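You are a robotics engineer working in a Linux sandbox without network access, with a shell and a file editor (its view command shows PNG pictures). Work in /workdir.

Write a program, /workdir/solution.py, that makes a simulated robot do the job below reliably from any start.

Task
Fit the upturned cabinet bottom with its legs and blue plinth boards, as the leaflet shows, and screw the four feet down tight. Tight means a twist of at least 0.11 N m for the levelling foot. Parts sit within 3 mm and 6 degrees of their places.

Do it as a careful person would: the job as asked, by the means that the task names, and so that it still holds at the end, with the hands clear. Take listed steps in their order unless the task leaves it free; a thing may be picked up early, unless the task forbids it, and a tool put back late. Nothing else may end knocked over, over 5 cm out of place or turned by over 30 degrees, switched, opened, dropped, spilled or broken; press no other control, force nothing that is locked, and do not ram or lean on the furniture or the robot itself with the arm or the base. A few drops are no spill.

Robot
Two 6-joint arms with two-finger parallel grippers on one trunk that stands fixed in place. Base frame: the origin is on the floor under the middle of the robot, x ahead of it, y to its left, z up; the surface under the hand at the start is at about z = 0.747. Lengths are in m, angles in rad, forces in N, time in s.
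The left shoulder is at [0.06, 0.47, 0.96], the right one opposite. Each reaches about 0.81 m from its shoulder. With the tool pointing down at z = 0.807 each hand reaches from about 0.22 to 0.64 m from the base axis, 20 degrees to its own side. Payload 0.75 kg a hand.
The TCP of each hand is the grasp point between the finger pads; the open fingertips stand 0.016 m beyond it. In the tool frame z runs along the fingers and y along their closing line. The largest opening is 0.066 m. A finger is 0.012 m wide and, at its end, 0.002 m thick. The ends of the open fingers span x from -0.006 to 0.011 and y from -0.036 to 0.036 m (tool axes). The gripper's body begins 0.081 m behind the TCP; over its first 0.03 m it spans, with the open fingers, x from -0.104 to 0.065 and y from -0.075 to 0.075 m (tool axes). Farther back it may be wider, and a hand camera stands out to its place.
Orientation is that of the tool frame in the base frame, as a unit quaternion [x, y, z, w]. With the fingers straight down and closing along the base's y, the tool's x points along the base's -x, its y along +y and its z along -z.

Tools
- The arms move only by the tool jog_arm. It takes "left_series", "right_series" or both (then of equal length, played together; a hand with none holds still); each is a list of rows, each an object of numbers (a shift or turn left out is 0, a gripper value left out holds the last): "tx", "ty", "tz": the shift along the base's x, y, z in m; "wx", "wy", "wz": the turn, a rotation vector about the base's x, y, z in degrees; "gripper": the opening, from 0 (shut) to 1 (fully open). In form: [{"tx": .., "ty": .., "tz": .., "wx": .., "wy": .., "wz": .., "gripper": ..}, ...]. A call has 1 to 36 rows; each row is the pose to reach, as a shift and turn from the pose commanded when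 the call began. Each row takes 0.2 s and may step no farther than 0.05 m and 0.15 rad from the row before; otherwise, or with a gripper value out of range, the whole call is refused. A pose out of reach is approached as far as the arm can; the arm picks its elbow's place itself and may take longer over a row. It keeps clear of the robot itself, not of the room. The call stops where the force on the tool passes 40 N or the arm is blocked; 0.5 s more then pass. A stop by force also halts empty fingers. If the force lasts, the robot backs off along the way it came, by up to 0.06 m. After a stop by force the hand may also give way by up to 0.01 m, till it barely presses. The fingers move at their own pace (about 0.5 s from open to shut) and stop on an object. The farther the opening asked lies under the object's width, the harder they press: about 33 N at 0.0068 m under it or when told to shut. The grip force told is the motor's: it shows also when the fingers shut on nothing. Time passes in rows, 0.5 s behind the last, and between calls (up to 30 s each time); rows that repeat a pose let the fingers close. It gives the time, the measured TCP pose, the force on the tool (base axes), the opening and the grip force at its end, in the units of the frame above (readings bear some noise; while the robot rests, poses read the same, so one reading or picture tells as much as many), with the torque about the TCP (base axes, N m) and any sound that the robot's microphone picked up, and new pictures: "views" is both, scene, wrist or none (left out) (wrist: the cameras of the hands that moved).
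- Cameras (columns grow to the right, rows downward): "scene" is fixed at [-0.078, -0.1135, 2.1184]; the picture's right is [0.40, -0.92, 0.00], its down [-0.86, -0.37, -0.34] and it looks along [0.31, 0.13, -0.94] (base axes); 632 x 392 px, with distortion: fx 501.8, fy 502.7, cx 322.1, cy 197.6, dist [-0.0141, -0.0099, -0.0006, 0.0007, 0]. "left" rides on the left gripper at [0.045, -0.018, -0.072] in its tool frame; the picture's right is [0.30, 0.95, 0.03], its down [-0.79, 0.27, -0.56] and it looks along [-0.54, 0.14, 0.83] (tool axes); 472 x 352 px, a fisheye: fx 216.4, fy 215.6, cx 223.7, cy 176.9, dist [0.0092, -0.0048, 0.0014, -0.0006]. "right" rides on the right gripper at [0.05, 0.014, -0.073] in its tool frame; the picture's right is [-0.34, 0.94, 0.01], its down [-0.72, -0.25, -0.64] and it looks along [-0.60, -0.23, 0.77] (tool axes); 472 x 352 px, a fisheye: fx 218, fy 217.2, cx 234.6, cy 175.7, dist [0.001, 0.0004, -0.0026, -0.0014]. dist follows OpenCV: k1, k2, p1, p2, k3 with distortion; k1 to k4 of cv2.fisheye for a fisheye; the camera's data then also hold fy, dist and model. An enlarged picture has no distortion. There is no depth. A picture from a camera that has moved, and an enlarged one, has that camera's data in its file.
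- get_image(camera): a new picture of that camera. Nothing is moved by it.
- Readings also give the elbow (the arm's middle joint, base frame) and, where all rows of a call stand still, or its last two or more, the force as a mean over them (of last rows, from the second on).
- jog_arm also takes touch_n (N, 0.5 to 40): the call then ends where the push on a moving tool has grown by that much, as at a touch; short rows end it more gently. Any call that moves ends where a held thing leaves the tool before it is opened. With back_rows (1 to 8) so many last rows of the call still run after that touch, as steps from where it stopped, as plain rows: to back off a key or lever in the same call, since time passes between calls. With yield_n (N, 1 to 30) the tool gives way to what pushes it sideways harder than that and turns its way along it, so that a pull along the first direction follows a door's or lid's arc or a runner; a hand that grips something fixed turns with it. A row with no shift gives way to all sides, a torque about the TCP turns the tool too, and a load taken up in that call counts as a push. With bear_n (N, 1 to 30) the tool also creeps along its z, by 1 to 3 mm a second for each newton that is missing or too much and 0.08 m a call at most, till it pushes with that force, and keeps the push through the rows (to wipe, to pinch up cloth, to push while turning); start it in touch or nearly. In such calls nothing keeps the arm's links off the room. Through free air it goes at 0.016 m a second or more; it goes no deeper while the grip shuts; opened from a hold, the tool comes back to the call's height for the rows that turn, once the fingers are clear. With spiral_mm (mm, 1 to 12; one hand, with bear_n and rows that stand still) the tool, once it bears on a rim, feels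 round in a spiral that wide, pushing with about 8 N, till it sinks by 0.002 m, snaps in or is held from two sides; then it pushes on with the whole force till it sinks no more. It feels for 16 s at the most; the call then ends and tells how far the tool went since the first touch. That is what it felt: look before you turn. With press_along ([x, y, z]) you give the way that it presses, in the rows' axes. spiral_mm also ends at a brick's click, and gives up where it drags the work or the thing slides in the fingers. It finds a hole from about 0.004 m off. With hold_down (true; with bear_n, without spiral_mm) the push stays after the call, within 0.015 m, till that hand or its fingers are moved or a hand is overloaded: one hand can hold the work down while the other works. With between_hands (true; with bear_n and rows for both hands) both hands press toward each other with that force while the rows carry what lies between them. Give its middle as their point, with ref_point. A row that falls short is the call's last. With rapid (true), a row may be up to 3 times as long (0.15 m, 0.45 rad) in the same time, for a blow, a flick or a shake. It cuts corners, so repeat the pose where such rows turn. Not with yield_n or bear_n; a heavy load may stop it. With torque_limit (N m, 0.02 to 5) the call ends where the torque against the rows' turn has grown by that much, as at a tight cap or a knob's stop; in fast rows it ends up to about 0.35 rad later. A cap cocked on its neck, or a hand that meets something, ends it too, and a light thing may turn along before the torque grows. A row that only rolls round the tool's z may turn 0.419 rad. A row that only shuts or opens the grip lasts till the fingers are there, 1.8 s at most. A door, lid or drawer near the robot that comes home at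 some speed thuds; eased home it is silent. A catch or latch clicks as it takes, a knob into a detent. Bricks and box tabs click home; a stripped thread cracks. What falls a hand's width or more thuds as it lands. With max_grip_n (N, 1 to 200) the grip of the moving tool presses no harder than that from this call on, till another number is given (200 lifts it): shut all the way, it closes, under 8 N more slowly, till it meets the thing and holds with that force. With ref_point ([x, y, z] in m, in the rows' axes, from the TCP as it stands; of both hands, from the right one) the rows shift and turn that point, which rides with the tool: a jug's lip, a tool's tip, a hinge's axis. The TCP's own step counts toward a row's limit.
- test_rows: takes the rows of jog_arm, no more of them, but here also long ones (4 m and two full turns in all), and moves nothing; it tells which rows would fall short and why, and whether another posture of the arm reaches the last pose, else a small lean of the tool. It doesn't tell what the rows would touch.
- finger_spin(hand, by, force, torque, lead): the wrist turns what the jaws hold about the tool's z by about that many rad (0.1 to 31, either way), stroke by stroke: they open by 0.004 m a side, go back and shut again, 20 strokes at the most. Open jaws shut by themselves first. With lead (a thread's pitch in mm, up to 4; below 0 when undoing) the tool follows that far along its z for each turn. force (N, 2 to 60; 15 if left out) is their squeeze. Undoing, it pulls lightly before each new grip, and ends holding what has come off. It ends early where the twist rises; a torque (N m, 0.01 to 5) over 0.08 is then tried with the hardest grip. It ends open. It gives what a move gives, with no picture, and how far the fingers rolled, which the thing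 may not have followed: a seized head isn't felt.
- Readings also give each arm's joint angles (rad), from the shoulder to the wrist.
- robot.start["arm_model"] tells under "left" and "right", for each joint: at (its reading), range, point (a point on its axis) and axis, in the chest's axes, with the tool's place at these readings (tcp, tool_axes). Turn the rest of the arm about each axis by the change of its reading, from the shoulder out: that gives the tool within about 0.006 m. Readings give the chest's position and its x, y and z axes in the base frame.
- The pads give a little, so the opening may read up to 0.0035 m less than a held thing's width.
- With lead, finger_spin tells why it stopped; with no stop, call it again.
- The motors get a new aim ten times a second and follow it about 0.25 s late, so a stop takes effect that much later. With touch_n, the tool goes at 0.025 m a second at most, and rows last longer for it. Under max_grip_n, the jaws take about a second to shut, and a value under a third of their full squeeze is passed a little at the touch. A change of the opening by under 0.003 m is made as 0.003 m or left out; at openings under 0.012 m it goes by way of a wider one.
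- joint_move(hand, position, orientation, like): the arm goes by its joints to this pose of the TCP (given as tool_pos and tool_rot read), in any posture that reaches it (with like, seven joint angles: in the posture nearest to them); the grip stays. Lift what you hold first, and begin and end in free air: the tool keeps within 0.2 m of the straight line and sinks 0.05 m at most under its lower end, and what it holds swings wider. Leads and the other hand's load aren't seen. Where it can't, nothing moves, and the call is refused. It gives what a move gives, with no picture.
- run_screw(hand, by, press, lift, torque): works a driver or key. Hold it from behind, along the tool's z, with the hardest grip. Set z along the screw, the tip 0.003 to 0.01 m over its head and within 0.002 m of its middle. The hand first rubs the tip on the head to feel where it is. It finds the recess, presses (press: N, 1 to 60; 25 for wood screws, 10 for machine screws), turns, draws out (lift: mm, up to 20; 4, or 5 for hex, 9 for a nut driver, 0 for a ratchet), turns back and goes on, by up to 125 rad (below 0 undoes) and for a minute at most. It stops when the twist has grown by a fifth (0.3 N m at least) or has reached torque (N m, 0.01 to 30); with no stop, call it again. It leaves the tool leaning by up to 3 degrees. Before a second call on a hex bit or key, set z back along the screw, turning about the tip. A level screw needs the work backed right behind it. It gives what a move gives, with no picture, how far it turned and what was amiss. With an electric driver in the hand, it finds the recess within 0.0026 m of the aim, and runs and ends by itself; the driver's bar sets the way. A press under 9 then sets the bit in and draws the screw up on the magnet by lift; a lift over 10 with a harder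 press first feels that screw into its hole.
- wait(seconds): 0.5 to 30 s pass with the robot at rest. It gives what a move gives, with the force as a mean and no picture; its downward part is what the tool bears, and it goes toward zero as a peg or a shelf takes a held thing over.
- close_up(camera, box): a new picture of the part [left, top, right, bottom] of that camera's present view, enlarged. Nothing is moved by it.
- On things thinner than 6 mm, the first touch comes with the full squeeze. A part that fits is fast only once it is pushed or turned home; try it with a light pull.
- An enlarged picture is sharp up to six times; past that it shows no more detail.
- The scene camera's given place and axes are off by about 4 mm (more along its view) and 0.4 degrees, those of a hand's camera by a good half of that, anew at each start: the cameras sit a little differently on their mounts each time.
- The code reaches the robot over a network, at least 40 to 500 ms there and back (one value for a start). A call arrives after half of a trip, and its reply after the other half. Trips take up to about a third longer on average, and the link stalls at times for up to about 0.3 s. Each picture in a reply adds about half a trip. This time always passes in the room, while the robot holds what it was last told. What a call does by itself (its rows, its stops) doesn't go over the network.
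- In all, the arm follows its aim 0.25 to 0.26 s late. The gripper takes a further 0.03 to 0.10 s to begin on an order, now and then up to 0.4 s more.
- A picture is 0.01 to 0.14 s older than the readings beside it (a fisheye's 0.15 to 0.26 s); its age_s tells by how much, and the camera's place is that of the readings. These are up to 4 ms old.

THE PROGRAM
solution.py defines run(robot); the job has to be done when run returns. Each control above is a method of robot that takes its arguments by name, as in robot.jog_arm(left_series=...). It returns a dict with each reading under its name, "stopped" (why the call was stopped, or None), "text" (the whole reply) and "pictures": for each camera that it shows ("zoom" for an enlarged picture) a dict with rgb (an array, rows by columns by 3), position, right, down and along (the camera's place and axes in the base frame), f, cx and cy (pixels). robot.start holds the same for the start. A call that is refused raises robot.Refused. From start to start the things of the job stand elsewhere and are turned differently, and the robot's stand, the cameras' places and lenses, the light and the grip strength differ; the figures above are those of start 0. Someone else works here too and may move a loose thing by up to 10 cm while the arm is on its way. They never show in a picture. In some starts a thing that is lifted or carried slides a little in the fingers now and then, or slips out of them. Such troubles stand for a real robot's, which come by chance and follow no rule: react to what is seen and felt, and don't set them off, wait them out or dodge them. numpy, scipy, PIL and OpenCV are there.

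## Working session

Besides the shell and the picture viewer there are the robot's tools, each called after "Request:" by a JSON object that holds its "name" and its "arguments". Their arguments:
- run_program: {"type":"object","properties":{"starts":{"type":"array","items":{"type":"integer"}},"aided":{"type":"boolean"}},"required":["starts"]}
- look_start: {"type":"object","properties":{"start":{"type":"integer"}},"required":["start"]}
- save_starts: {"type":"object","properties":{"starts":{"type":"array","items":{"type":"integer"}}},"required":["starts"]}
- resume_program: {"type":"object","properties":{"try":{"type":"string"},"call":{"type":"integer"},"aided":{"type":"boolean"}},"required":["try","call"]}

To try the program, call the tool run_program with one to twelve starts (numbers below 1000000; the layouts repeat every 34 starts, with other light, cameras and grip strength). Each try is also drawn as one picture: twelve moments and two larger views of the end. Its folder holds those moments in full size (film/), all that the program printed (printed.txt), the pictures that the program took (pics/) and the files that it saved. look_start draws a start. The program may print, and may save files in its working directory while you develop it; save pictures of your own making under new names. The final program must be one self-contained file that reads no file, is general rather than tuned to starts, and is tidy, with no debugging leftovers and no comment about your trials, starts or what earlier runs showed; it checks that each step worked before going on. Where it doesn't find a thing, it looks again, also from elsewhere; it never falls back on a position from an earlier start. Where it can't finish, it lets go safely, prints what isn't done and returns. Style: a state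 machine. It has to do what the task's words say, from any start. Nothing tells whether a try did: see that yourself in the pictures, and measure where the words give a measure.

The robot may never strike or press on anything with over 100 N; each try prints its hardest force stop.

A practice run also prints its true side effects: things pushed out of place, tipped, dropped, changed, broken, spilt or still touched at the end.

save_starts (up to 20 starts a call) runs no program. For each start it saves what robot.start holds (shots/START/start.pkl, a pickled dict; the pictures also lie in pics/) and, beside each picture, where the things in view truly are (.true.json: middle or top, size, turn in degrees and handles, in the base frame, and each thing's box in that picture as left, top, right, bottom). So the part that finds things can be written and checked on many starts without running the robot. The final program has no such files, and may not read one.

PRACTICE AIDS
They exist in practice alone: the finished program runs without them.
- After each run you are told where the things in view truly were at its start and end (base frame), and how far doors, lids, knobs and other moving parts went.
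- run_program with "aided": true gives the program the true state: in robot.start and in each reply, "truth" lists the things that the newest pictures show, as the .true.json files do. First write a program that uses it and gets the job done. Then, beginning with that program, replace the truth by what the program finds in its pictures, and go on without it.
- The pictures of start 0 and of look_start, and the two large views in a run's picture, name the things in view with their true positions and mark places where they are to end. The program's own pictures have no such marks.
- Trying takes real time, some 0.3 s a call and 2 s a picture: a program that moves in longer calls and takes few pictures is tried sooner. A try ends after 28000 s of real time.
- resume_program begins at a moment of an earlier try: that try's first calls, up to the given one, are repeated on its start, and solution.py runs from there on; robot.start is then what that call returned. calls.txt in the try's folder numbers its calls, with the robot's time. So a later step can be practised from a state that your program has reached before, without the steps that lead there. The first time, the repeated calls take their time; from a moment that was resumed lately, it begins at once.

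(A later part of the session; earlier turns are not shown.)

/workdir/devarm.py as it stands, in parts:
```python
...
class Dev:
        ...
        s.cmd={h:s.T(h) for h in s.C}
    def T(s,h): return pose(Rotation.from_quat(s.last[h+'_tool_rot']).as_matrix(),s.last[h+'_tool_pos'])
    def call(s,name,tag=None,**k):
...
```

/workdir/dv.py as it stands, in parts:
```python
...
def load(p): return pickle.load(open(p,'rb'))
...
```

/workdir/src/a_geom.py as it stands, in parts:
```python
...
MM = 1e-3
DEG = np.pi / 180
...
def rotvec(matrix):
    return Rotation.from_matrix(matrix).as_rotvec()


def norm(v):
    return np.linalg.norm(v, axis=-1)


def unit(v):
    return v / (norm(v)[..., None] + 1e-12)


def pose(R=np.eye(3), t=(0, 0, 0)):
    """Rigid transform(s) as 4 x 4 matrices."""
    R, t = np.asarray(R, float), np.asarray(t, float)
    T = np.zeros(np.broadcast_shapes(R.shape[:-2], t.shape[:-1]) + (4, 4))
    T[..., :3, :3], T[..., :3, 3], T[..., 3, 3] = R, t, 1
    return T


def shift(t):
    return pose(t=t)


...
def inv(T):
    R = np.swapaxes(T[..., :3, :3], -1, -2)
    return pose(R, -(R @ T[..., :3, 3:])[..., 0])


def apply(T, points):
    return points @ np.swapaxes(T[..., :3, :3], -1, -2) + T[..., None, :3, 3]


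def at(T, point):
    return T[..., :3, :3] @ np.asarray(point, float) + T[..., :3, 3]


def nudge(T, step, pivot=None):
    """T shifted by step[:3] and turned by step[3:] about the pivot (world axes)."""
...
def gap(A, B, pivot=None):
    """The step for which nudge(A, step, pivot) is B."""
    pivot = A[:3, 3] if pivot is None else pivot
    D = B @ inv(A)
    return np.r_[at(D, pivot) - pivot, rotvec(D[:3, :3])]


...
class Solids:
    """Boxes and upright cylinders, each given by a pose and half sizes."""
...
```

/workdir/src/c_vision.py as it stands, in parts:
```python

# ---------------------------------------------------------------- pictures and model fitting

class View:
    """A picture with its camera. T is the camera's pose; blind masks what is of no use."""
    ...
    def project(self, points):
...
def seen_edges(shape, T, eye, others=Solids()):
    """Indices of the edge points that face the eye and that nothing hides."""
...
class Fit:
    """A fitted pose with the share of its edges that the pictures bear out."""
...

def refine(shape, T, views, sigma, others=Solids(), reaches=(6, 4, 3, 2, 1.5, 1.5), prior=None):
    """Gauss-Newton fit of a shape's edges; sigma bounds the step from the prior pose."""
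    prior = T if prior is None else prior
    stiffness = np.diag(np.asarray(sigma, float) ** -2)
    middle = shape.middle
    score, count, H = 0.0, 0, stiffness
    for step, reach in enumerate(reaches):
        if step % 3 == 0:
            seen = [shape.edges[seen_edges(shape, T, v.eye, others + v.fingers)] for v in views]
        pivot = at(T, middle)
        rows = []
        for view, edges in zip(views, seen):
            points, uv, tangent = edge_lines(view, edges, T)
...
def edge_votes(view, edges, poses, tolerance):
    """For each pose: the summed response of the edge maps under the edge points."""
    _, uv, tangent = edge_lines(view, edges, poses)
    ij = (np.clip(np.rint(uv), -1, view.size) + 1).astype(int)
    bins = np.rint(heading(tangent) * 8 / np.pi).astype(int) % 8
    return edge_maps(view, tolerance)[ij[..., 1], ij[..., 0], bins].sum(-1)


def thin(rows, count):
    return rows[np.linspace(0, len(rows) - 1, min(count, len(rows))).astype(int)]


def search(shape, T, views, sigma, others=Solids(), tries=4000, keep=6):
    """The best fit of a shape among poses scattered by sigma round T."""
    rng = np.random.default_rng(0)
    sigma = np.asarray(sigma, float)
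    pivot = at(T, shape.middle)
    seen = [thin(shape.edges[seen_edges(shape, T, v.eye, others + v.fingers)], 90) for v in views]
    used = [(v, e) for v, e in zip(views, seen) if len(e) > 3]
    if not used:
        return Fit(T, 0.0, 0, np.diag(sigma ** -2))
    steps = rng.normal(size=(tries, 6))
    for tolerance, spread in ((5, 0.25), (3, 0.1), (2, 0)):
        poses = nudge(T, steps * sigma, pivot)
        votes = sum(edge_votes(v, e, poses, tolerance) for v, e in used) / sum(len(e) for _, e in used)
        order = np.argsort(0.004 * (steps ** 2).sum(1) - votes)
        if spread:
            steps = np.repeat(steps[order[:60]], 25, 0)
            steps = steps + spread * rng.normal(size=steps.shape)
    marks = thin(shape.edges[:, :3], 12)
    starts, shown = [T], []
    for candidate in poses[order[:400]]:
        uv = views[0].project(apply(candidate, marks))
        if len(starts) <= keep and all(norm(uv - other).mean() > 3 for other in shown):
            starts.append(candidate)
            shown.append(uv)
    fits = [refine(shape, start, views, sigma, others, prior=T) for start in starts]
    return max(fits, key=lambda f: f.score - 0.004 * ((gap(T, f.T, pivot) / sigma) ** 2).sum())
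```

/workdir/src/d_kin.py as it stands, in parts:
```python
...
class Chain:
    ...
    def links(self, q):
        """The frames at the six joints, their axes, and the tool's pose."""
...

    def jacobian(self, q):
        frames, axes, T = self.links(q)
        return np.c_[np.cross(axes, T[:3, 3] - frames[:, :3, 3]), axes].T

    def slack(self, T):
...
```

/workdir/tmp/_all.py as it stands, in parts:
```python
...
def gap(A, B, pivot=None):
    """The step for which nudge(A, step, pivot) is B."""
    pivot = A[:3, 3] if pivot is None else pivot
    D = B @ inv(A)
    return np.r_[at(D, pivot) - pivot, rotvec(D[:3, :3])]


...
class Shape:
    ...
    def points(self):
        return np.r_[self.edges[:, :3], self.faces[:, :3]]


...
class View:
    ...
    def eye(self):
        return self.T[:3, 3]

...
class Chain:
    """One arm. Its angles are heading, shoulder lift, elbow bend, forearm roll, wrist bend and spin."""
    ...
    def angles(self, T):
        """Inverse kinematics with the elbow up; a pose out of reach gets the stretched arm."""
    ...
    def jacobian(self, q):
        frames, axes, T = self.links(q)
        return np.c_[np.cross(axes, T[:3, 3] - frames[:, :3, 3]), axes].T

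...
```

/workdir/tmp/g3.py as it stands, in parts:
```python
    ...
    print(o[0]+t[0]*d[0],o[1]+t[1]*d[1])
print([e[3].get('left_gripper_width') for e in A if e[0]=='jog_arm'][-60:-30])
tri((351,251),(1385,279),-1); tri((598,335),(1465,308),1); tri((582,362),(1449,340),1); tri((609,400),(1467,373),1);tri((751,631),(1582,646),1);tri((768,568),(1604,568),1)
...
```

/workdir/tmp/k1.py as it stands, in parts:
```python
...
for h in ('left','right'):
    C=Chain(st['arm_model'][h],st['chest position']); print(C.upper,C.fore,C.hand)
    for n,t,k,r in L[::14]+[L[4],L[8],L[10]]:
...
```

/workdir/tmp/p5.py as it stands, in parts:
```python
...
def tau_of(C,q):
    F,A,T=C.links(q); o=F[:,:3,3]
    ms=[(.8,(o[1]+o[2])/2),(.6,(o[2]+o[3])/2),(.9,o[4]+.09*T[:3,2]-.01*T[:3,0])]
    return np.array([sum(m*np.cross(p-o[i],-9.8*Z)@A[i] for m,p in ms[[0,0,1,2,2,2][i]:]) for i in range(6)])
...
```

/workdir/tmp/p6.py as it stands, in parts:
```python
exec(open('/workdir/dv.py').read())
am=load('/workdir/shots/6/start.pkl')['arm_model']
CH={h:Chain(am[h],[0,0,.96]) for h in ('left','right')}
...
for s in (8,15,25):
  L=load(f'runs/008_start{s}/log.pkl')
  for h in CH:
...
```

```bash
cd /workdir; cat > tmp/p7.py <<'E'
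exec(open('/workdir/dv.py').read())
am=load('/workdir/shots/6/start.pkl')['arm_model']
CH={h:Chain(am[h],[0,0,.96]) for h in ('left','right')}
for s,h in ((8,'right'),(15,'left')):
    L=load(f'runs/008_start{s}/log.pkl')
    C=CH[h]; E=[e for e in L if e[0]=='jog_arm' and h+'_series' in e[2]]
    for e in E[:42]:
        r=e[3]; qc=C.angles(r['cmd'][h]); 
        print(len(e[2][h+'_series']),qc,((qc-C.angles(r['T'][h]))*1e3).round(0),(gap(r['T'][h],r['cmd'][h])[:3]*1e3).round(0),r['stopped'],r['text'][:60].replace('\n',' '))
E
time python3 tmp/p7.py
```

```text
14 [-1.3   1.43  1.48  0.    1.53 -0.26] [ -6.  -6. -14.  -7.  -2.  -8.] [-2. -5.  2.] None clock: 10.9 left_tool_pos: [0.1525, 0.7995, 1.0532] left_too
20 [-0.05  1.    1.03 -0.08  1.34  0.48] [  0.  -1. -18.   2.   6.   2.] [3. 0. 5.] None clock: 174.8 left_tool_pos: [0.1554, 0.7832, 1.0771] left_to
20 [ 1.21  0.56  0.59 -0.16  1.15  1.22] [ -0.   4. -10.   7.  -9.   8.] [0. 4. 7.] None clock: 179.5 left_tool_pos: [0.1554, 0.7831, 1.0771] left_to
20 [ 0.86  0.82  1.05  0.19  1.27 -1.9 ] [  6.  41.  27. -11. -31.  -2.] [ 0.  1. 13.] None clock: 184.6 left_tool_pos: [0.1554, 0.7831, 1.0771] left_to
5 [ 0.78  0.89  1.17  0.28  1.3  -2.68] [ -1.  44.  36.   2. -41. -14.] [ 1. -0. 11.] None clock: 186.3 left_tool_pos: [0.1554, 0.7831, 1.0771] left_to
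20 [ 0.74  1.13  1.68  0.53  0.65 -0.26] [-4. 15. -3. -1.  3. 12.] [ 2. -0.  8.] None clock: 191.3 left_tool_pos: [0.1554, 0.7831, 1.0771] left_to
6 [0.72 1.2  1.83 0.6  0.46 0.46] [ -7.  10.  -2.  22.  -0. -16.] [3. 0. 6.] None clock: 193.2 left_tool_pos: [0.1554, 0.7831, 1.0771] left_to
10 [ 1.    0.78  0.89 -0.48  1.48  1.25] [ -0.   1. -19.   4.   5.   6.] [1. 3. 6.] None clock: 196.3 left_tool_pos: [0.1554, 0.7831, 1.0771] left_to
20 [ 0.86  1.14  1.54 -0.28  0.84 -1.51] [  6.  26.  14. -26. -19.  24.] [0. 0. 9.] None clock: 201.3 left_tool_pos: [0.1554, 0.7831, 1.0771] left_to
10 [ 0.8   1.31  1.87 -0.18  0.52 -2.89] [ -8.  22.  27.   1. -53. -13.] [ 2. -0.  5.] None clock: 204.0 left_tool_pos: [0.1554, 0.7831, 1.0771] left_to
13 [ 0.68  1.13  1.62  0.65  0.99 -2.03] [  5.  10.   1.  -1. -28.  18.] [4. 3. 4.] None clock: 207.7 left_tool_pos: [0.1554, 0.7831, 1.0771] left_to
6 [ 0.89  0.94  1.26  0.3   1.02 -0.82] [ 12.   0. -20. -25.  -2.  27.] [1. 5. 6.] None clock: 209.9 left_tool_pos: [0.1554, 0.7831, 1.0771] left_to
8 [0.98 0.53 0.57 0.21 1.29 0.41] [  7.  -6. -36.  -0.  18.  15.] [-1.  5.  8.] None clock: 212.7 left_tool_pos: [0.1554, 0.7831, 1.0771] left_to
9 [ 0.92  0.79  1.03 -0.41  1.4  -0.41] [  7.  23.   5. -20.   4.  10.] [ 0. -0. 12.] None clock: 215.6 left_tool_pos: [0.1554, 0.7831, 1.0771] left_to
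20 [0.46 0.68 0.99 0.56 1.62 1.57] [-11.   3.   2.  26.  -8. -12.] [3. 1. 3.] None clock: 220.6 left_tool_pos: [0.1554, 0.7831, 1.0771] left_to
1 [0.43 0.68 0.99 0.61 1.63 1.67] [-9.  3. -1. 21. -6. -3.] [3. 1. 3.] None clock: 221.6 left_tool_pos: [0.1554, 0.7831, 1.0771] left_to
20 [ 0.74  0.66  0.86  0.11  1.56 -0.68] [ 12.   7.  -3. -13. -10.  -5.] [-0.  4.  4.] None clock: 226.7 left_tool_pos: [0.1554, 0.7831, 1.0771] left_to
16 [ 0.99  0.64  0.76 -0.28  1.5  -2.57] [  9.  26.  29. -13. -44.   7.] [0. 5. 5.] None clock: 230.6 left_tool_pos: [0.1554, 0.7831, 1.0771] left_to
20 [ 1.1   0.64  0.78 -0.4   1.71  0.19] [ 7. 20. -6. -6. 11. 18.] [-2.  2. 12.] None clock: 235.6 left_tool_pos: [0.1554, 0.783, 1.0772] left_too
4 [ 1.12  0.65  0.78 -0.42  1.75  0.74] [ 7. 20. -5. -0.  6. 19.] [-2.  3. 11.] None clock: 237.1 left_tool_pos: [0.1554, 0.783, 1.0772] left_too
20 [ 0.91  0.78  1.05  0.26  1.27 -1.95] [  3.  37.  18.  -7. -29.   1.] [ 2.  2. 13.] None clock: 242.2 left_tool_pos: [0.1554, 0.783, 1.0772] left_too
7 [ 0.84  0.82  1.15  0.49  1.1  -2.89] [ -2.  45.  37.  14. -46. -17.] [ 2.  1. 14.] None clock: 244.3 left_tool_pos: [0.1554, 0.783, 1.0772] left_too
20 [ 0.89  0.68  0.67 -0.17  1.75 -0.4 ] [ 10.  -2. -20. -13.   9.  11.] [-0.  4.  5.] None clock: 249.3 left_tool_pos: [0.1554, 0.783, 1.0772] left_too
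1 [ 0.89  0.68  0.65 -0.21  1.78 -0.28] [ 11.  -0. -14. -14.   7.  16.] [-1.  3.  5.] None clock: 250.2 left_tool_pos: [0.1554, 0.783, 1.0772] left_too
9 [ 0.76  0.8   0.86 -0.17  1.31  0.79] [-6. 25. -1.  6. -2.  7.] [ 2. -2. 14.] None clock: 253.1 left_tool_pos: [0.1554, 0.783, 1.0772] left_too
10 [0.97 0.9  1.26 0.26 1.09 1.95] [ -3.  33.  20.  31. -22. -17.] [-2.  3. 12.] None clock: 256.1 left_tool_pos: [0.1554, 0.783, 1.0772] left_too
3 [ 1.03  1.22  1.58 -0.09  0.97  2.37] [  1.  30.  27.   8. -36.  -2.] [-2.  0.  6.] None clock: 257.7 left_tool_pos: [0.1554, 0.783, 1.0773] left_too
20 [ 0.91  1.05  1.34 -0.27  1.07 -0.41] [  3.   1. -12. -22.   1.   9.] [4. 2. 5.] None clock: 262.8 left_tool_pos: [0.1554, 0.783, 1.0773] left_too
9 [ 0.86  0.97  1.23 -0.35  1.12 -1.65] [  2.  11.  10. -26. -27.  15.] [4. 1. 5.] None clock: 265.5 left_tool_pos: [0.1554, 0.783, 1.0773] left_too
8 [ 1.09  0.85  0.99  0.03  1.05 -0.67] [ 12.   4. -12. -17.  -7.  32.] [-2.  5.  7.] None clock: 268.1 left_tool_pos: [0.1554, 0.783, 1.0773] left_too
5 [ 1.15  0.76  1.01 -0.37  1.25 -0.94] [ 15.   1.   2. -30.  -8.  17.] [-2.  4.  2.] None clock: 270.2 left_tool_pos: [0.1554, 0.783, 1.0773] left_too
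13 [ 0.97  0.67  0.79 -0.43  1.35 -2.9 ] [ -2.  30.  38.  -5. -50.   8.] [2. 1. 6.] None clock: 273.8 left_tool_pos: [0.1554, 0.783, 1.0773] left_too
20 [ 0.7   0.82  1.1   0.16  1.35 -0.66] [ 1. 26.  3. -7. -6. 17.] [ 2.  1. 11.] None clock: 278.9 left_tool_pos: [0.1554, 0.783, 1.0773] left_too
16 [0.48 0.94 1.35 0.62 1.35 1.13] [-9. 22. 10. 19. -3. -7.] [ 1. -1.  9.] None clock: 282.8 left_tool_pos: [0.1554, 0.783, 1.0773] left_too
15 [ 0.63  0.9   1.16  0.45  1.4  -0.6 ] [  8.   1. -13. -11.  -1.  -9.] [1. 3. 3.] None clock: 286.8 left_tool_pos: [0.1554, 0.783, 1.0773] left_too
17 [0.84 0.63 0.5  0.1  1.64 1.9 ] [  0.  15.  12.  11. -25.   4.] [0. 4. 5.] None clock: 291.2 left_tool_pos: [0.1554, 0.7829, 1.0773] left_to
12 [0.75 0.89 1.11 0.18 1.47 0.17] [ -4.  17.  -6.  -0.   7. -12.] [ 2. -1. 10.] None clock: 294.8 left_tool_pos: [0.1554, 0.7829, 1.0773] left_to
20 [ 0.85  1.09  1.42  0.11  0.79 -2.4 ] [ 10.  37.  34.  -8. -52.   4.] [-2.  2. 11.] None clock: 299.8 left_tool_pos: [0.1554, 0.7829, 1.0773] left_to
1 [ 0.85  1.1   1.43  0.1   0.76 -2.53] [ 11.  37.  34.  -8. -52.   5.] [-3.  3. 11.] None clock: 300.7 left_tool_pos: [0.1554, 0.7829, 1.0773] left_to
20 [-0.5   1.31  1.46  0.04  1.24 -1.11] [  2.  19.  15. -20. -23.  18.] [-1. -2.  4.] None clock: 305.8 left_tool_pos: [0.1554, 0.7829, 1.0773] left_to
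12 [-1.3   1.43  1.48  0.    1.53 -0.26] [-3. 11.  2. -9. -5.  9.] [-3. -0.  3.] None clock: 308.9 left_tool_pos: [0.1554, 0.7829, 1.0773] left_to
20 [ 0.44  1.14  1.14 -0.    1.59 -0.21] [ -6.  18.  29.  19. -25.   0.] [-3.  0. -1.] None clock: 4.8 left_tool_pos: [0.4469, 0.6517, 1.0419] left_tool
12 [ 1.3   1.43  1.48 -0.    1.53  0.26] [ -9.  12.  35.  23. -40.  -4.] [-2. -0. -6.] None clock: 8.2 left_tool_pos: [0.1516, 0.8, 1.0565] left_tool_ro
20 [-0.09  0.93  0.94  0.25  1.46  0.69] [ -5.  12.  30.  33. -49. -16.] [ 4.  3. -1.] None clock: 22.7 left_tool_pos: [0.5629, 0.4684, 1.011] left_tool
11 [-0.86  0.65  0.64  0.39  1.42  0.93] [ -5.  36.  81.  34. -76. -31.] [ 3.  1. -2.] None clock: 25.9 left_tool_pos: [0.4879, 0.08, 0.9674] left_tool_
19 [-0.98  0.66  0.78 -0.31  1.03 -1.24] [  2.  14.  -1. -21.   1.  10.] [-2. -2. 10.] None clock: 31.5 left_tool_pos: [0.3661, -0.0732, 0.929] left_too
20 [-1.    0.68  0.73 -0.06  1.44  1.31] [-10.  34.  67.  18. -77.   5.] [-0. -3. -2.] None clock: 37.1 left_tool_pos: [0.3495, 0.0005, 0.9399] left_too
10 [-1.01  0.68  0.7   0.06  1.65  2.59] [  1.  44.  78. -10. -81.   7.] [-1. -2. -1.] None clock: 40.1 left_tool_pos: [0.3468, 0.0398, 0.9512] left_too
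11 [-0.75  0.46  0.45 -0.28  1.69  1.4 ] [ -4.  55. 103.  12. -91.  17.] [ 1. -2. -1.] None clock: 44.1 left_tool_pos: [0.424, 0.0545, 0.9071] left_tool
11 [-1.14  1.11  1.64  0.72  0.47  0.28] [ -12.   15.   36.  129.  -38. -134.] [-1. -0.  3.] None clock: 47.9 left_tool_pos: [0.3279, 0.0269, 0.9298] left_too
7 [-1.04  0.77  0.94 -0.02  1.33  1.01] [ -4.  11.  31.  22. -54. -11.] [ 3. -2. -3.] None clock: 50.9 left_tool_pos: [0.3195, 0.012, 0.9248] left_tool
12 [-1.18  0.53  0.38  0.41  1.65  2.31] [  -3.  142.  283.  -11. -176.  -61.] [-2. -0. -2.] None clock: 55.1 left_tool_pos: [0.3524, -0.0279, 0.9766] left_to
15 [-1.    0.82  1.05  0.01  0.98  0.64] [ -7.  30.  28.  29. -45. -36.] [ 2. -1. 10.] None clock: 59.7 left_tool_pos: [0.3673, -0.0084, 0.9172] left_to
13 [-0.99  0.6   0.62  0.23  1.52 -1.02] [  3. -19. -26.   2.  10.  -4.] [ 3. -1. -2.] None clock: 64.0 left_tool_pos: [0.4018, 0.028, 0.9368] left_tool
6 [-0.95  1.02  1.23  0.24  1.24 -1.73] [ 10.  16.  15. -11. -17.  -4.] [2. 2. 3.] None clock: 67.0 left_tool_pos: [0.3741, 0.1044, 0.9617] left_too
20 [-0.95  0.73  0.76  0.13  1.57  1.03] [ -4.  25.  52.  18. -61.  -6.] [ 2. -0. -2.] None clock: 72.7 left_tool_pos: [0.3837, 0.0615, 0.9596] left_too
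10 [-0.94  0.58  0.52  0.07  1.74  2.41] [  -1.   77.  149.   -9. -125.    1.] [-1. -2. -3.] None clock: 75.7 left_tool_pos: [0.3854, 0.0473, 0.9526] left_too
5 [-1.08  0.89  0.99  0.04  1.13  2.74] [  4.  53.  78. -14. -92.  14.] [-1.  0.  7.] None clock: 78.3 left_tool_pos: [0.3314, -0.0171, 0.9736] left_to
11 [-0.91  0.64  0.55  0.18  1.4   1.47] [  -3.   58.  118.   21. -108.  -30.] [ 2. -0. -1.] None clock: 82.1 left_tool_pos: [0.4515, 0.0216, 0.9796] left_too
13 [-1.3   0.78  1.06  0.32  1.38  2.72] [  4.  50.  66. -10. -75.  -1.] [-1.  0.  5.] None clock: 86.4 left_tool_pos: [0.253, 0.0129, 0.8984] left_tool
20 [-1.17  0.7   0.77  0.23  1.57  0.13] [ -7.   5.  19.  25. -27. -27.] [ 2. -1. -2.] None clock: 92.0 left_tool_pos: [0.3044, 0.0112, 0.9472] left_too
9 [-1.11  0.67  0.64  0.19  1.66 -1.03] [  7. -10. -12.  -7.   2.  -9.] [ 3. -1. -2.] None clock: 94.8 left_tool_pos: [0.3268, 0.0151, 0.9662] left_too
7 [-0.84  1.03  1.31 -0.18  0.75 -0.16] [ -6.  18.  11.  15. -20. -13.] [-0. -1.  7.] None clock: 97.8 left_tool_pos: [0.4104, 0.0484, 0.96] left_tool_
8 [-0.97  0.55  0.48  0.34  1.93 -0.6 ] [ -4. -12.  -7.  15.   0. -12.] [ 1. -1. -3.] None clock: 101.1 left_tool_pos: [0.3938, 0.0911, 0.9621] left_to
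18 [-0.63  0.7   0.92 -0.33  1.57  1.76] [  1.  43.  49.   2. -61.  19.] [ 2. -1.  6.] None clock: 106.2 left_tool_pos: [0.412, 0.1315, 0.9021] left_too
12 [-0.86  0.95  1.28 -0.54  1.01  0.13] [ -9.  17.   6.  19. -17. -17.] [-0. -1.  5.] None clock: 110.2 left_tool_pos: [0.3302, 0.0244, 0.9325] left_to
12 [-0.9   0.85  1.19  0.46  0.97  0.89] [-13.   1.  24.  49. -53. -42.] [ 2. -6. -2.] None clock: 114.2 left_tool_pos: [0.4526, 0.0963, 0.915] left_too
5 [-0.72  0.56  0.59  0.04  1.64  1.38] [ -6.  34.  66.  14. -74.  -2.] [ 2. -2. -2.] None clock: 116.8 left_tool_pos: [0.4667, 0.1209, 0.9169] left_to
20 [-0.96  1.1   1.5  -0.06  0.83 -1.49] [  2.   3.   7. -21. -17.  17.] [-1. -2.  1.] None clock: 122.7 left_tool_pos: [0.3294, 0.0727, 0.9277] left_to
7 [-1.04  1.29  1.82 -0.09  0.54 -2.5 ] [ 13.   3.  20. -68. -44.  65.] [-0. -2. -1.] None clock: 125.1 left_tool_pos: [0.2723, 0.0885, 0.9287] left_to
6 [-0.69  0.66  0.7  -0.22  1.41 -2.26] [ 11.   2.  10. -37. -19.  30.] [ 1. -2. -0.] None clock: 127.9 left_tool_pos: [0.4682, 0.0815, 0.939] left_too
20 [-0.66  0.84  1.08 -0.13  1.23  0.49] [ -7.  25.  21.  28. -33.  -7.] [3. 1. 6.] None clock: 133.4 left_tool_pos: [0.4497, 0.1345, 0.9119] left_to
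12 [-0.64  0.95  1.31 -0.08  1.12  2.14] [  5.  37.  51.  -2. -76.  11.] [3. 1. 3.] None clock: 137.0 left_tool_pos: [0.4302, 0.1722, 0.9009] left_to
8 [-0.8   1.3   1.79  0.07  0.5   2.82] [  8.  11.  37. -31. -78.  47.] [ 1. -2. -1.] None clock: 140.2 left_tool_pos: [0.3823, 0.1476, 0.9488] left_to
16 [-1.27  0.61  0.58  0.38  1.34  0.42] [ -9.  16.  39.  35. -40. -38.] [ 1. -1.  0.] None clock: 145.0 left_tool_pos: [0.3087, -0.0823, 0.9685] left_t
8 [-0.8   0.77  0.61 -0.    1.73  0.  ] [ -7.  32.  37.  11. -22. -12.] [-3.  1.  6.] None clock: 148.2 left_tool_pos: [0.4232, 0.0989, 1.0144] left_to
20 [-0.8   0.99  1.18  1.34  1.16  1.34] [ -0.  45.  68.  53. -41. -60.] [-4.  3.  8.] None clock: 153.2 left_tool_pos: [0.5631, 0.2091, 1.0952] left_to
20 [-0.8   1.21  1.74  2.67  0.59  2.67] [ 2. 18. 10.  1. -7.  5.] [-2.  3.  4.] None clock: 158.2 left_tool_pos: [0.4884, 0.1011, 1.0914] left_to
7 [-0.8   1.29  1.94  3.14  0.39  3.14] [ -3.  22.  52.  88. -29. 115.] [-16.   4. -16.] None clock: 160.3 left_tool_pos: [0.4361, 0.0958, 1.0365] left_to
1 [-0.8   1.29  1.94  3.14  0.39  3.14] [ -3.  22.  50.  85. -30. 116.] [-16.   4. -16.] None clock: 161.5 left_tool_pos: [0.4357, 0.0958, 1.0361] left_to
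4 [-0.8   1.29  1.94  3.14  0.39  3.14] [ -3.  22.  50.  85. -30. 116.] [-16.   4. -16.] None clock: 163.3 left_tool_pos: [0.4357, 0.0958, 1.0361] left_to
1 [-0.8   1.29  1.94  3.14  0.39  3.14] [ -3.  22.  50.  64. -29. 129.] [-15.   5. -16.] None clock: 166.0 left_tool_pos: [0.4346, 0.0946, 1.0357] left_to
4 [-0.8   1.29  1.94  3.14  0.39  3.14] [ -3.  22.  50.  64. -29. 129.] [-15.   5. -16.] None clock: 167.7 left_tool_pos: [0.4346, 0.0946, 1.0357] left_to
real	0m0.574s
user	0m0.695s
sys	0m0.063s
```

```bash
cd /workdir; cat > tmp/p6.py <<'E'
exec(open('/workdir/dv.py').read())
am=load('/workdir/shots/6/start.pkl')['arm_model']
CH={h:Chain(am[h],[0,0,.96]) for h in ('left','right')}
exec(open('tmp/p5.py').read().split('for s in')[0].split('\n',3)[3])
for s in (8,15,25):
  L=load(f'runs/008_start{s}/log.pkl')
  for h in CH:
    C=CH[h]; E=[e for e in L if e[0]=='jog_arm' and h+'_series' in e[2]][:36]
    Tc=np.array([e[3]['cmd'][h] for e in E]); Tr=np.array([e[3]['T'][h] for e in E])
    qc=C.angles(Tc); qr=C.angles(Tr)
    mv=np.diff(qc,axis=0); A=[];y=[]
    for i in range(1,len(E)):
        if qr[i,2]<.3: continue
        J=C.jacobian(qr[i]); tau=tau_of(C,qr[i])
        A.append(np.c_[J*np.clip(mv[i-1]/.03,-1,1),(J*tau)[:,1:5],np.r_[np.eye(3),np.zeros((3,3))],np.r_[np.zeros((3,3)),Tr[i,:3,:3]]]); y.append(gap(Tr[i],Tc[i]))
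    A=np.array(A);y=np.array(y);W=np.array([1,1,1,.2,.2,.2])
    x=np.linalg.lstsq((A*W[:,None]).reshape(-1,16),(y*W).ravel(),rcond=None)[0]
    print(s,h,'dead',x[:6]*1e3,'grav',x[6:10]*1e3,'off',x[10:]*1e3,'res',(y-A@x).std(0)*1e3)
E
time python3 tmp/p6.py
```

```text
8 left dead [ 4.15  9.32  1.96  3.19 -2.07  6.84] grav [ -3.16  -1.96 -16.04 -11.36] off [ -0.17   0.79 -12.98 -23.5   15.46  -0.88] res [1.43 1.5  1.99 3.98 3.11 3.99]
8 right dead [ 4.16 11.66  7.14  2.48  0.17  9.14] grav [ -2.59  -3.21 -13.42  -8.97] off [-1.65 -0.68 -5.15  5.19 16.57  0.55] res [0.92 0.62 1.62 3.43 2.93 2.61]
15 left dead [1.99 9.66 2.86 3.39 0.46 5.89] grav [ -3.11  -1.94 -15.39 -10.38] off [ -0.31   0.79 -13.52 -21.36  14.44  -0.11] res [1.11 1.2  1.83 3.29 3.97 3.6 ]
15 right dead [ 3.7  12.99  7.86  1.92  1.36  7.2 ] grav [ -3.15  -1.96 -14.8   -9.56] off [-0.8   0.2  -4.87  4.58 17.    0.48] res [1.33 1.03 1.57 3.81 2.4  3.13]
25 left dead [ 5.33 12.09  5.62  2.88 -0.37  6.53] grav [ -2.93  -2.57 -14.3   -9.36] off [  0.06  -0.17 -10.93 -20.34  13.48   0.32] res [1.23 0.96 1.95 3.44 2.81 3.7 ]
25 right dead [ 4.39 13.34  8.06  1.63  1.57  5.37] grav [ -2.98  -2.34 -13.44  -5.24] off [-0.46 -0.41 -5.94  4.39 17.94  1.41] res [0.75 1.07 1.21 2.89 2.64 2.62]
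real	0m0.801s
user	0m0.898s
sys	0m0.091s
```

```bash
cd /workdir; python3 - <<'E'
import re
s=open('src/c_vision.py').read()
s=s.replace('''def refine(shape, T, views, sigma, others=Solids(), reaches=(6, 4, 3, 2, 1.5, 1.5), prior=None):
    """Gauss-Newton fit of a shape's edges; sigma bounds the step from the prior pose."""
    prior = T if prior is None else prior
    stiffness = np.diag(np.asarray(sigma, float) ** -2)
''','''def refine(shape, T, views, spread, others=Solids(), reaches=(6, 4, 3, 2, 1.5, 1.5), prior=None):
    """Gauss-Newton fit of a shape's edges; spread is the prior pose's covariance about its middle."""
    prior = T if prior is None else prior
    stiffness = np.linalg.inv(spread)
''')
s=s[:s.index('def search(')]+'''def search(shape, T, views, spread, others=Solids(), tries=4000, keep=6):
    """The best fit of a shape among poses scattered round T."""
    rng = np.random.default_rng(0)
    root = np.linalg.cholesky(spread)
    pivot = at(T, shape.middle)
    seen = [thin(shape.edges[seen_edges(shape, T, v.eye, others + v.fingers)], 90) for v in views]
    used = [(v, e) for v, e in zip(views, seen) if len(e) > 3]
    if not used:
        return Fit(T, 0.0, 0, np.linalg.inv(spread))
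    steps = rng.normal(size=(tries, 6))
    for tolerance, scatter in ((5, 0.25), (3, 0.1), (2, 0)):
        poses = nudge(T, steps @ root.T, pivot)
        votes = np.concatenate([sum(edge_votes(v, e, poses[i:i + 4000], tolerance) for v, e in used)
                                for i in range(0, len(poses), 4000)]) / sum(len(e) for _, e in used)
        order = np.argsort(0.004 * (steps ** 2).sum(1) - votes)
        if scatter:
            steps = np.repeat(steps[order[:60]], 25, 0)
            steps = steps + scatter * rng.normal(size=steps.shape)
    marks = thin(shape.edges[:, :3], 12)
    starts, shown = [T], []
    for candidate in poses[order[:400]]:
        uv = views[0].project(apply(candidate, marks))
        if len(starts) <= keep and all(norm(uv - other).mean() > 3 for other in shown):
            starts.append(candidate)
            shown.append(uv)
    fits = [refine(shape, start, views, spread, others, prior=T) for start in starts]
    return max(fits, key=lambda f: f.score - 0.004 * norm(np.linalg.solve(root, gap(T, f.T, pivot))) ** 2)
'''
open('src/c_vision.py','w').write(s)
s=open('src/a_geom.py').read()
s=s.replace('''    pivot = A[:3, 3] if pivot is None else pivot
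    D = B @ inv(A)
    return np.r_[at(D, pivot) - pivot, rotvec(D[:3, :3])]
''','''    pivot = A[..., :3, 3] if pivot is None else pivot
    D = B @ inv(A)
    moved = (D[..., :3, :3] @ pivot[..., None])[..., 0] + D[..., :3, 3]
    return np.concatenate([moved - pivot, rotvec(D[..., :3, :3])], -1)


def covariance(shifts, turns, axes=np.eye(3)):
    """Of a step with these standard deviations along and about the given axes."""
    root = np.kron(np.eye(2), axes) * np.r_[np.broadcast_to(shifts, 3), np.broadcast_to(turns, 3)]
    return root @ root.T
''')
open('src/a_geom.py','w').write(s)
s=open('src/d_kin.py').read()
s=s.replace('''    def jacobian(self, q):
        frames, axes, T = self.links(q)
        return np.c_[np.cross(axes, T[:3, 3] - frames[:, :3, 3]), axes].T
''','''    def sag(self, q):
        """How far the arm's own weight pulls each joint from its command."""
        frames, axes, T = self.links(q)
        joints = frames[..., :3, 3]
        masses = ((0.8, 1, (joints[..., 1, :] + joints[..., 2, :]) / 2),
                  (0.6, 2, (joints[..., 2, :] + joints[..., 3, :]) / 2),
                  (0.9, 5, at(T, (-0.01, 0, -0.11))))
        torque = sum(mass * (np.arange(6) <= last) * (np.cross(p[..., None, :] - joints, -9.8 * Z) * axes).sum(-1)
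                     for mass, last, p in masses)
        return torque * np.array([0, 3.0, 2.3, 14, 9.5, 0]) * 1e-3
''')
s+='''

class Calibration:
    """Kalman filter for what lies between an arm's readings and the world that the cameras see.

    The state holds the joints' offsets, the pose of the stand, that of the camera on its
    bracket, and a remainder that only lasts while the arm stays where it is."""

    LASTING = np.r_[0.025, 0.015, 0.015, 0.045, 0.045, 0.04, [7 * MM] * 3, [0.007] * 3, [2 * MM] * 3, [0.005] * 3]
    PASSING = np.array([1.5, 1.5, 2.0, 4.0, 4.0, 5.0]) * 1e-3

    def __init__(self, chain, mount, pivot):
        self.chain, self.mount, self.pivot = chain, mount, pivot
        self.state = np.zeros(24)
        self.spread = np.diag(np.r_[self.LASTING, self.PASSING] ** 2)

    def tool(self, reading, state=None):
        x = self.state if state is None else state
        q = self.chain.angles(reading)
        T = self.chain.tool(q + x[..., :6] + x[..., 18:]) @ inv(self.chain.tool(q)) @ reading
        return nudge(T, x[..., 6:12], self.pivot)

    def bracket(self, state=None):
        return nudge(self.mount, (self.state if state is None else state)[..., 12:18])

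    def camera(self, reading, state=None):
        return self.tool(reading, state) @ self.bracket(state)

    def reading_for(self, T):
        reading = T
        for _ in range(4):
            reading = reading @ inv(self.tool(reading)) @ T
        return reading

    def moved(self, joint_change):
        keep = np.r_[np.ones(18), np.full(6, np.exp(-norm(joint_change) / 0.5 - 0.02))]
        self.state = self.state * keep
        self.spread = self.spread * np.outer(keep, keep)
        self.spread[18:, 18:] += np.diag(self.PASSING ** 2 * (1 - keep[18:] ** 2))

    def slope(self, reading, pivot):
        cameras = self.camera(reading, self.state + 1e-5 * np.eye(24))
        return gap(self.camera(reading), cameras, pivot).T / 1e-5

    def doubt(self, reading, pivot):
        """The covariance of where the camera sees a thing at the pivot."""
        H = self.slope(reading, pivot)
        return H @ self.spread @ H.T

    def update(self, reading, camera, noise, pivot):
        start = self.state
        for _ in range(3):
            H = self.slope(reading, pivot)
            gain = self.spread @ H.T @ np.linalg.inv(H @ self.spread @ H.T + noise)
            self.state = start + gain @ (gap(self.camera(reading), camera, pivot) + H @ (self.state - start))
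        self.spread = (np.eye(24) - gain @ H) @ self.spread
        self.spread = (self.spread + self.spread.T) / 2
'''
open('src/d_kin.py','w').write(s)
E
cat > src/e_arm.py <<'E'


# ---------------------------------------------------------------- one arm with its gripper and camera

FULL_OPEN = 0.066
DOWN = np.diag([-1.0, 1.0, -1.0])
DEAD_BAND = np.array([4.5, 11.5, 7.0, 2.3, 1.0, 6.0]) * 1e-3


def finger_section(z):
    """Lowest x, highest x and thickness of a finger at this place along the tool."""
    s = (16 * MM - z) / (76 * MM)
    return -(2 + 11 * s) * MM, (11 + 19 * s) * MM, (2.5 + 27 * s) * MM


def finger_solids(width):
    solids = Solids()
    ends = np.array([16, 10, 3, -5, -15, -27, -42, -60]) * MM
    for z1, z0 in zip(ends, ends[1:]):
        x0, x1, thick = finger_section(z0)
        for side in (-1, 1):
            solids += Solids.box((x0, side * (width / 2 + (16 * MM - z1) / 12), z0),
                                 (x1, side * (width / 2 + thick), z1 + MM))
    return solids


class Arm:
    """Moves one hand to poses given in the world that the cameras see."""

    def __init__(self, robot, side):
        self.robot, self.side = robot, side
        start = robot.start
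        self.chain = Chain(start['arm_model'][side], np.array(start['chest position']))
        self.play = np.zeros(6)
        self.reading = self._read(start)
        self.calibration = Calibration(self.chain, inv(self.reading) @ View(start['pictures'][side]).T,
                                       np.array([0.45, 0, 0.78]))
        self._absorb(start)

    def _read(self, reply):
        return pose(Rotation.from_quat(reply[self.side + '_tool_rot']).as_matrix(), reply[self.side + '_tool_pos'])

    def _absorb(self, reply):
        before, self.reading = self.reading, self._read(reply)
        self.calibration.moved(self.chain.angles(self.reading) - self.chain.angles(before))
        self.width = reply[self.side + '_gripper_width']
        self.force = np.array(reply[self.side + '_force'])
        self.torque = np.array(reply[self.side + '_torque'])

    @property
    def T(self):
        return self.calibration.tool(self.reading)

    @property
    def camera(self):
        return self.calibration.camera(self.reading)

    def slack(self, T):
        return self.chain.slack(self.calibration.reading_for(T))

    def _command(self, q, play):
        return self.chain.tool(q + play - self.chain.sag(q))

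    def jog(self, steps, width=None, **options):
        """Plays rows given as steps from the present command."""
        rows = [dict(zip(('tx', 'ty', 'tz', 'wx', 'wy', 'wz'), map(float, np.r_[s[:3], s[3:] / DEG]))) for s in steps]
        if width is not None:
            rows[0]['gripper'] = float(np.clip(width / FULL_OPEN, 0, 1))
        reply = self.robot.jog_arm(**{self.side + '_series': rows}, **options)
        self._absorb(reply)
        return reply

    def follow(self, joints, width=None, **options):
        """Moves through these joint readings, making up for the joints' friction and sag."""
        reply = None
        while len(joints):
            q = np.r_[[self.chain.angles(self.reading)], joints[:30]]
            joints = joints[30:]
            plays = [self.play]
            for change in np.diff(q, axis=0):
                plays.append(np.clip(plays[-1] + 8 * change, -DEAD_BAND, DEAD_BAND))
            commands = self._command(q, np.array(plays))
            path = [commands[0]]
            for command in commands[1:]:
                last, step = path[-1], gap(path[-1], command)
                n = int(np.ceil(max(norm(step[:3]) / 0.048, norm(step[3:]) / 0.145, 0.1)))
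                path += [nudge(last, step * i / n) for i in range(1, n + 1)]
            reply = self.jog(gap(commands[0], np.array(path[1:37])), width, **options)
            self.play = np.clip(plays[-1] + q[-1] - self.chain.angles(self.reading), -DEAD_BAND, DEAD_BAND)
            if reply['stopped']:
                break
        return reply

    def joints(self, T):
        return self.chain.angles(self.calibration.reading_for(T))

    def line(self, T, pace=0.02, width=None, **options):
        """Moves straight to a pose, by so much a row."""
        here = self.T
        step = gap(here, T)
        n = int(np.ceil(max(norm(step[:3]) / pace, norm(step[3:]) / min(0.12, 8 * pace), 0.1)))
        return self.follow(self.joints(nudge(here, np.outer(np.arange(1, n + 1) / n, step))), width, **options)

    def settle(self, T, point=(0, 0, 0), within=0.8 * MM, tries=3):
        """Corrects the pose until this point of the tool is where it should be."""
        for _ in range(tries):
            error = gap(self.T, T, at(self.T, point))
            if norm(error[:3]) < within and norm(error[3:]) < 0.6 * DEG:
                break
            self.follow(self.joints(T)[None].repeat(2, 0))
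        return gap(self.T, T, at(self.T, point))

    def grip(self, width, **options):
        return self.jog(np.zeros((2, 6)), width, **options)

    def direction(self, way):
        """A direction of the world in the axes of the rows."""
        T = self.T
        a, b = self.calibration.reading_for(np.array([T, shift(5 * MM * way) @ T]))
        return [float(c) for c in unit(b[:3, 3] - a[:3, 3])]

    def _view(self, picture):
        view = View(picture)
        view.T = self.camera
        view.fingers = finger_solids(self.width).moved(self.T)
        if view.fisheye:
            v, u = np.indices(view.blind.shape)
            view.blind = np.hypot(u - view.centre[0], v - view.centre[1]) > 215
        return view

    def look(self):
        self.lens = self._view(self.robot.get_image(camera=self.side)['pictures'][self.side])
        return self.lens

    def zoom(self, points, margin=12):
        """An enlarged picture that holds these points."""
        self.lens.T = self.camera
        uv = np.clip(self.lens.project(points), 0, self.lens.size)
        half = np.clip((uv.max(0) - uv.min(0)).max() / 2 + margin, 60, 172)
        middle = np.clip((uv.max(0) + uv.min(0)) / 2, half, self.lens.size - half)
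        box = [int(c) for c in np.r_[middle - half, middle + half]]
        return self._view(self.robot.close_up(camera=self.side, box=box)['pictures']['zoom'])
E
python3 - <<'E'
exec(open('/workdir/dv.py').read())
s=load('/workdir/shots/8/start.pkl'); print(s.keys()); print({k:v for k,v in s['pictures']['left'].items() if k!='rgb'})
for r in ('006_start6','007_start17'):
  import glob
  for f in glob.glob(f'/workdir/runs/{r}/*.pkl'):
    L=load(f); 
    for e in L:
        try:
            if e[0]=='close_up' and e[2]['camera']!='scene': print(e[2],{k:v for k,v in e[3]['pictures']['zoom'].items() if k!='rgb'}); break
        except Exception as x: print(x); break
E
```

```text
dict_keys(['stopped', 'text', 'clock', 'left_tool_pos', 'left_tool_rot', 'left_force', 'left_torque', 'left_gripper_width', 'left_finger_force', 'left_joint angles', 'left_elbow', 'right_tool_pos', 'right_tool_rot', 'right_force', 'right_torque', 'right_gripper_width', 'right_finger_force', 'right_joint angles', 'right_elbow', 'chest position', 'chest axes', 'pictures', 'arm_model'])
{'position': array([0.3 , 0.02, 1.05]), 'right': array([-0.35,  0.94,  0.01]), 'down': array([0.78, 0.28, 0.56]), 'along': array([ 0.53,  0.2 , -0.83]), 'f': 203.5, 'cx': 235.1, 'cy': 169.8, 'fy': 202.8, 'dist': array([ 0.02,  0.  ,  0.  , -0.  ]), 'model': 'fisheye', 'age_s': 0.2}
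{'camera': 'left', 'box': [0, 0, 472, 352]} {'position': array([0.4 , 0.17, 0.97]), 'right': array([ 0.94,  0.32, -0.12]), 'down': array([ 0.32, -0.69,  0.65]), 'along': array([ 0.12, -0.65, -0.75]), 'f': 110.0, 'cx': 235.8, 'cy': 235.8, 'age_s': 0.196}
```

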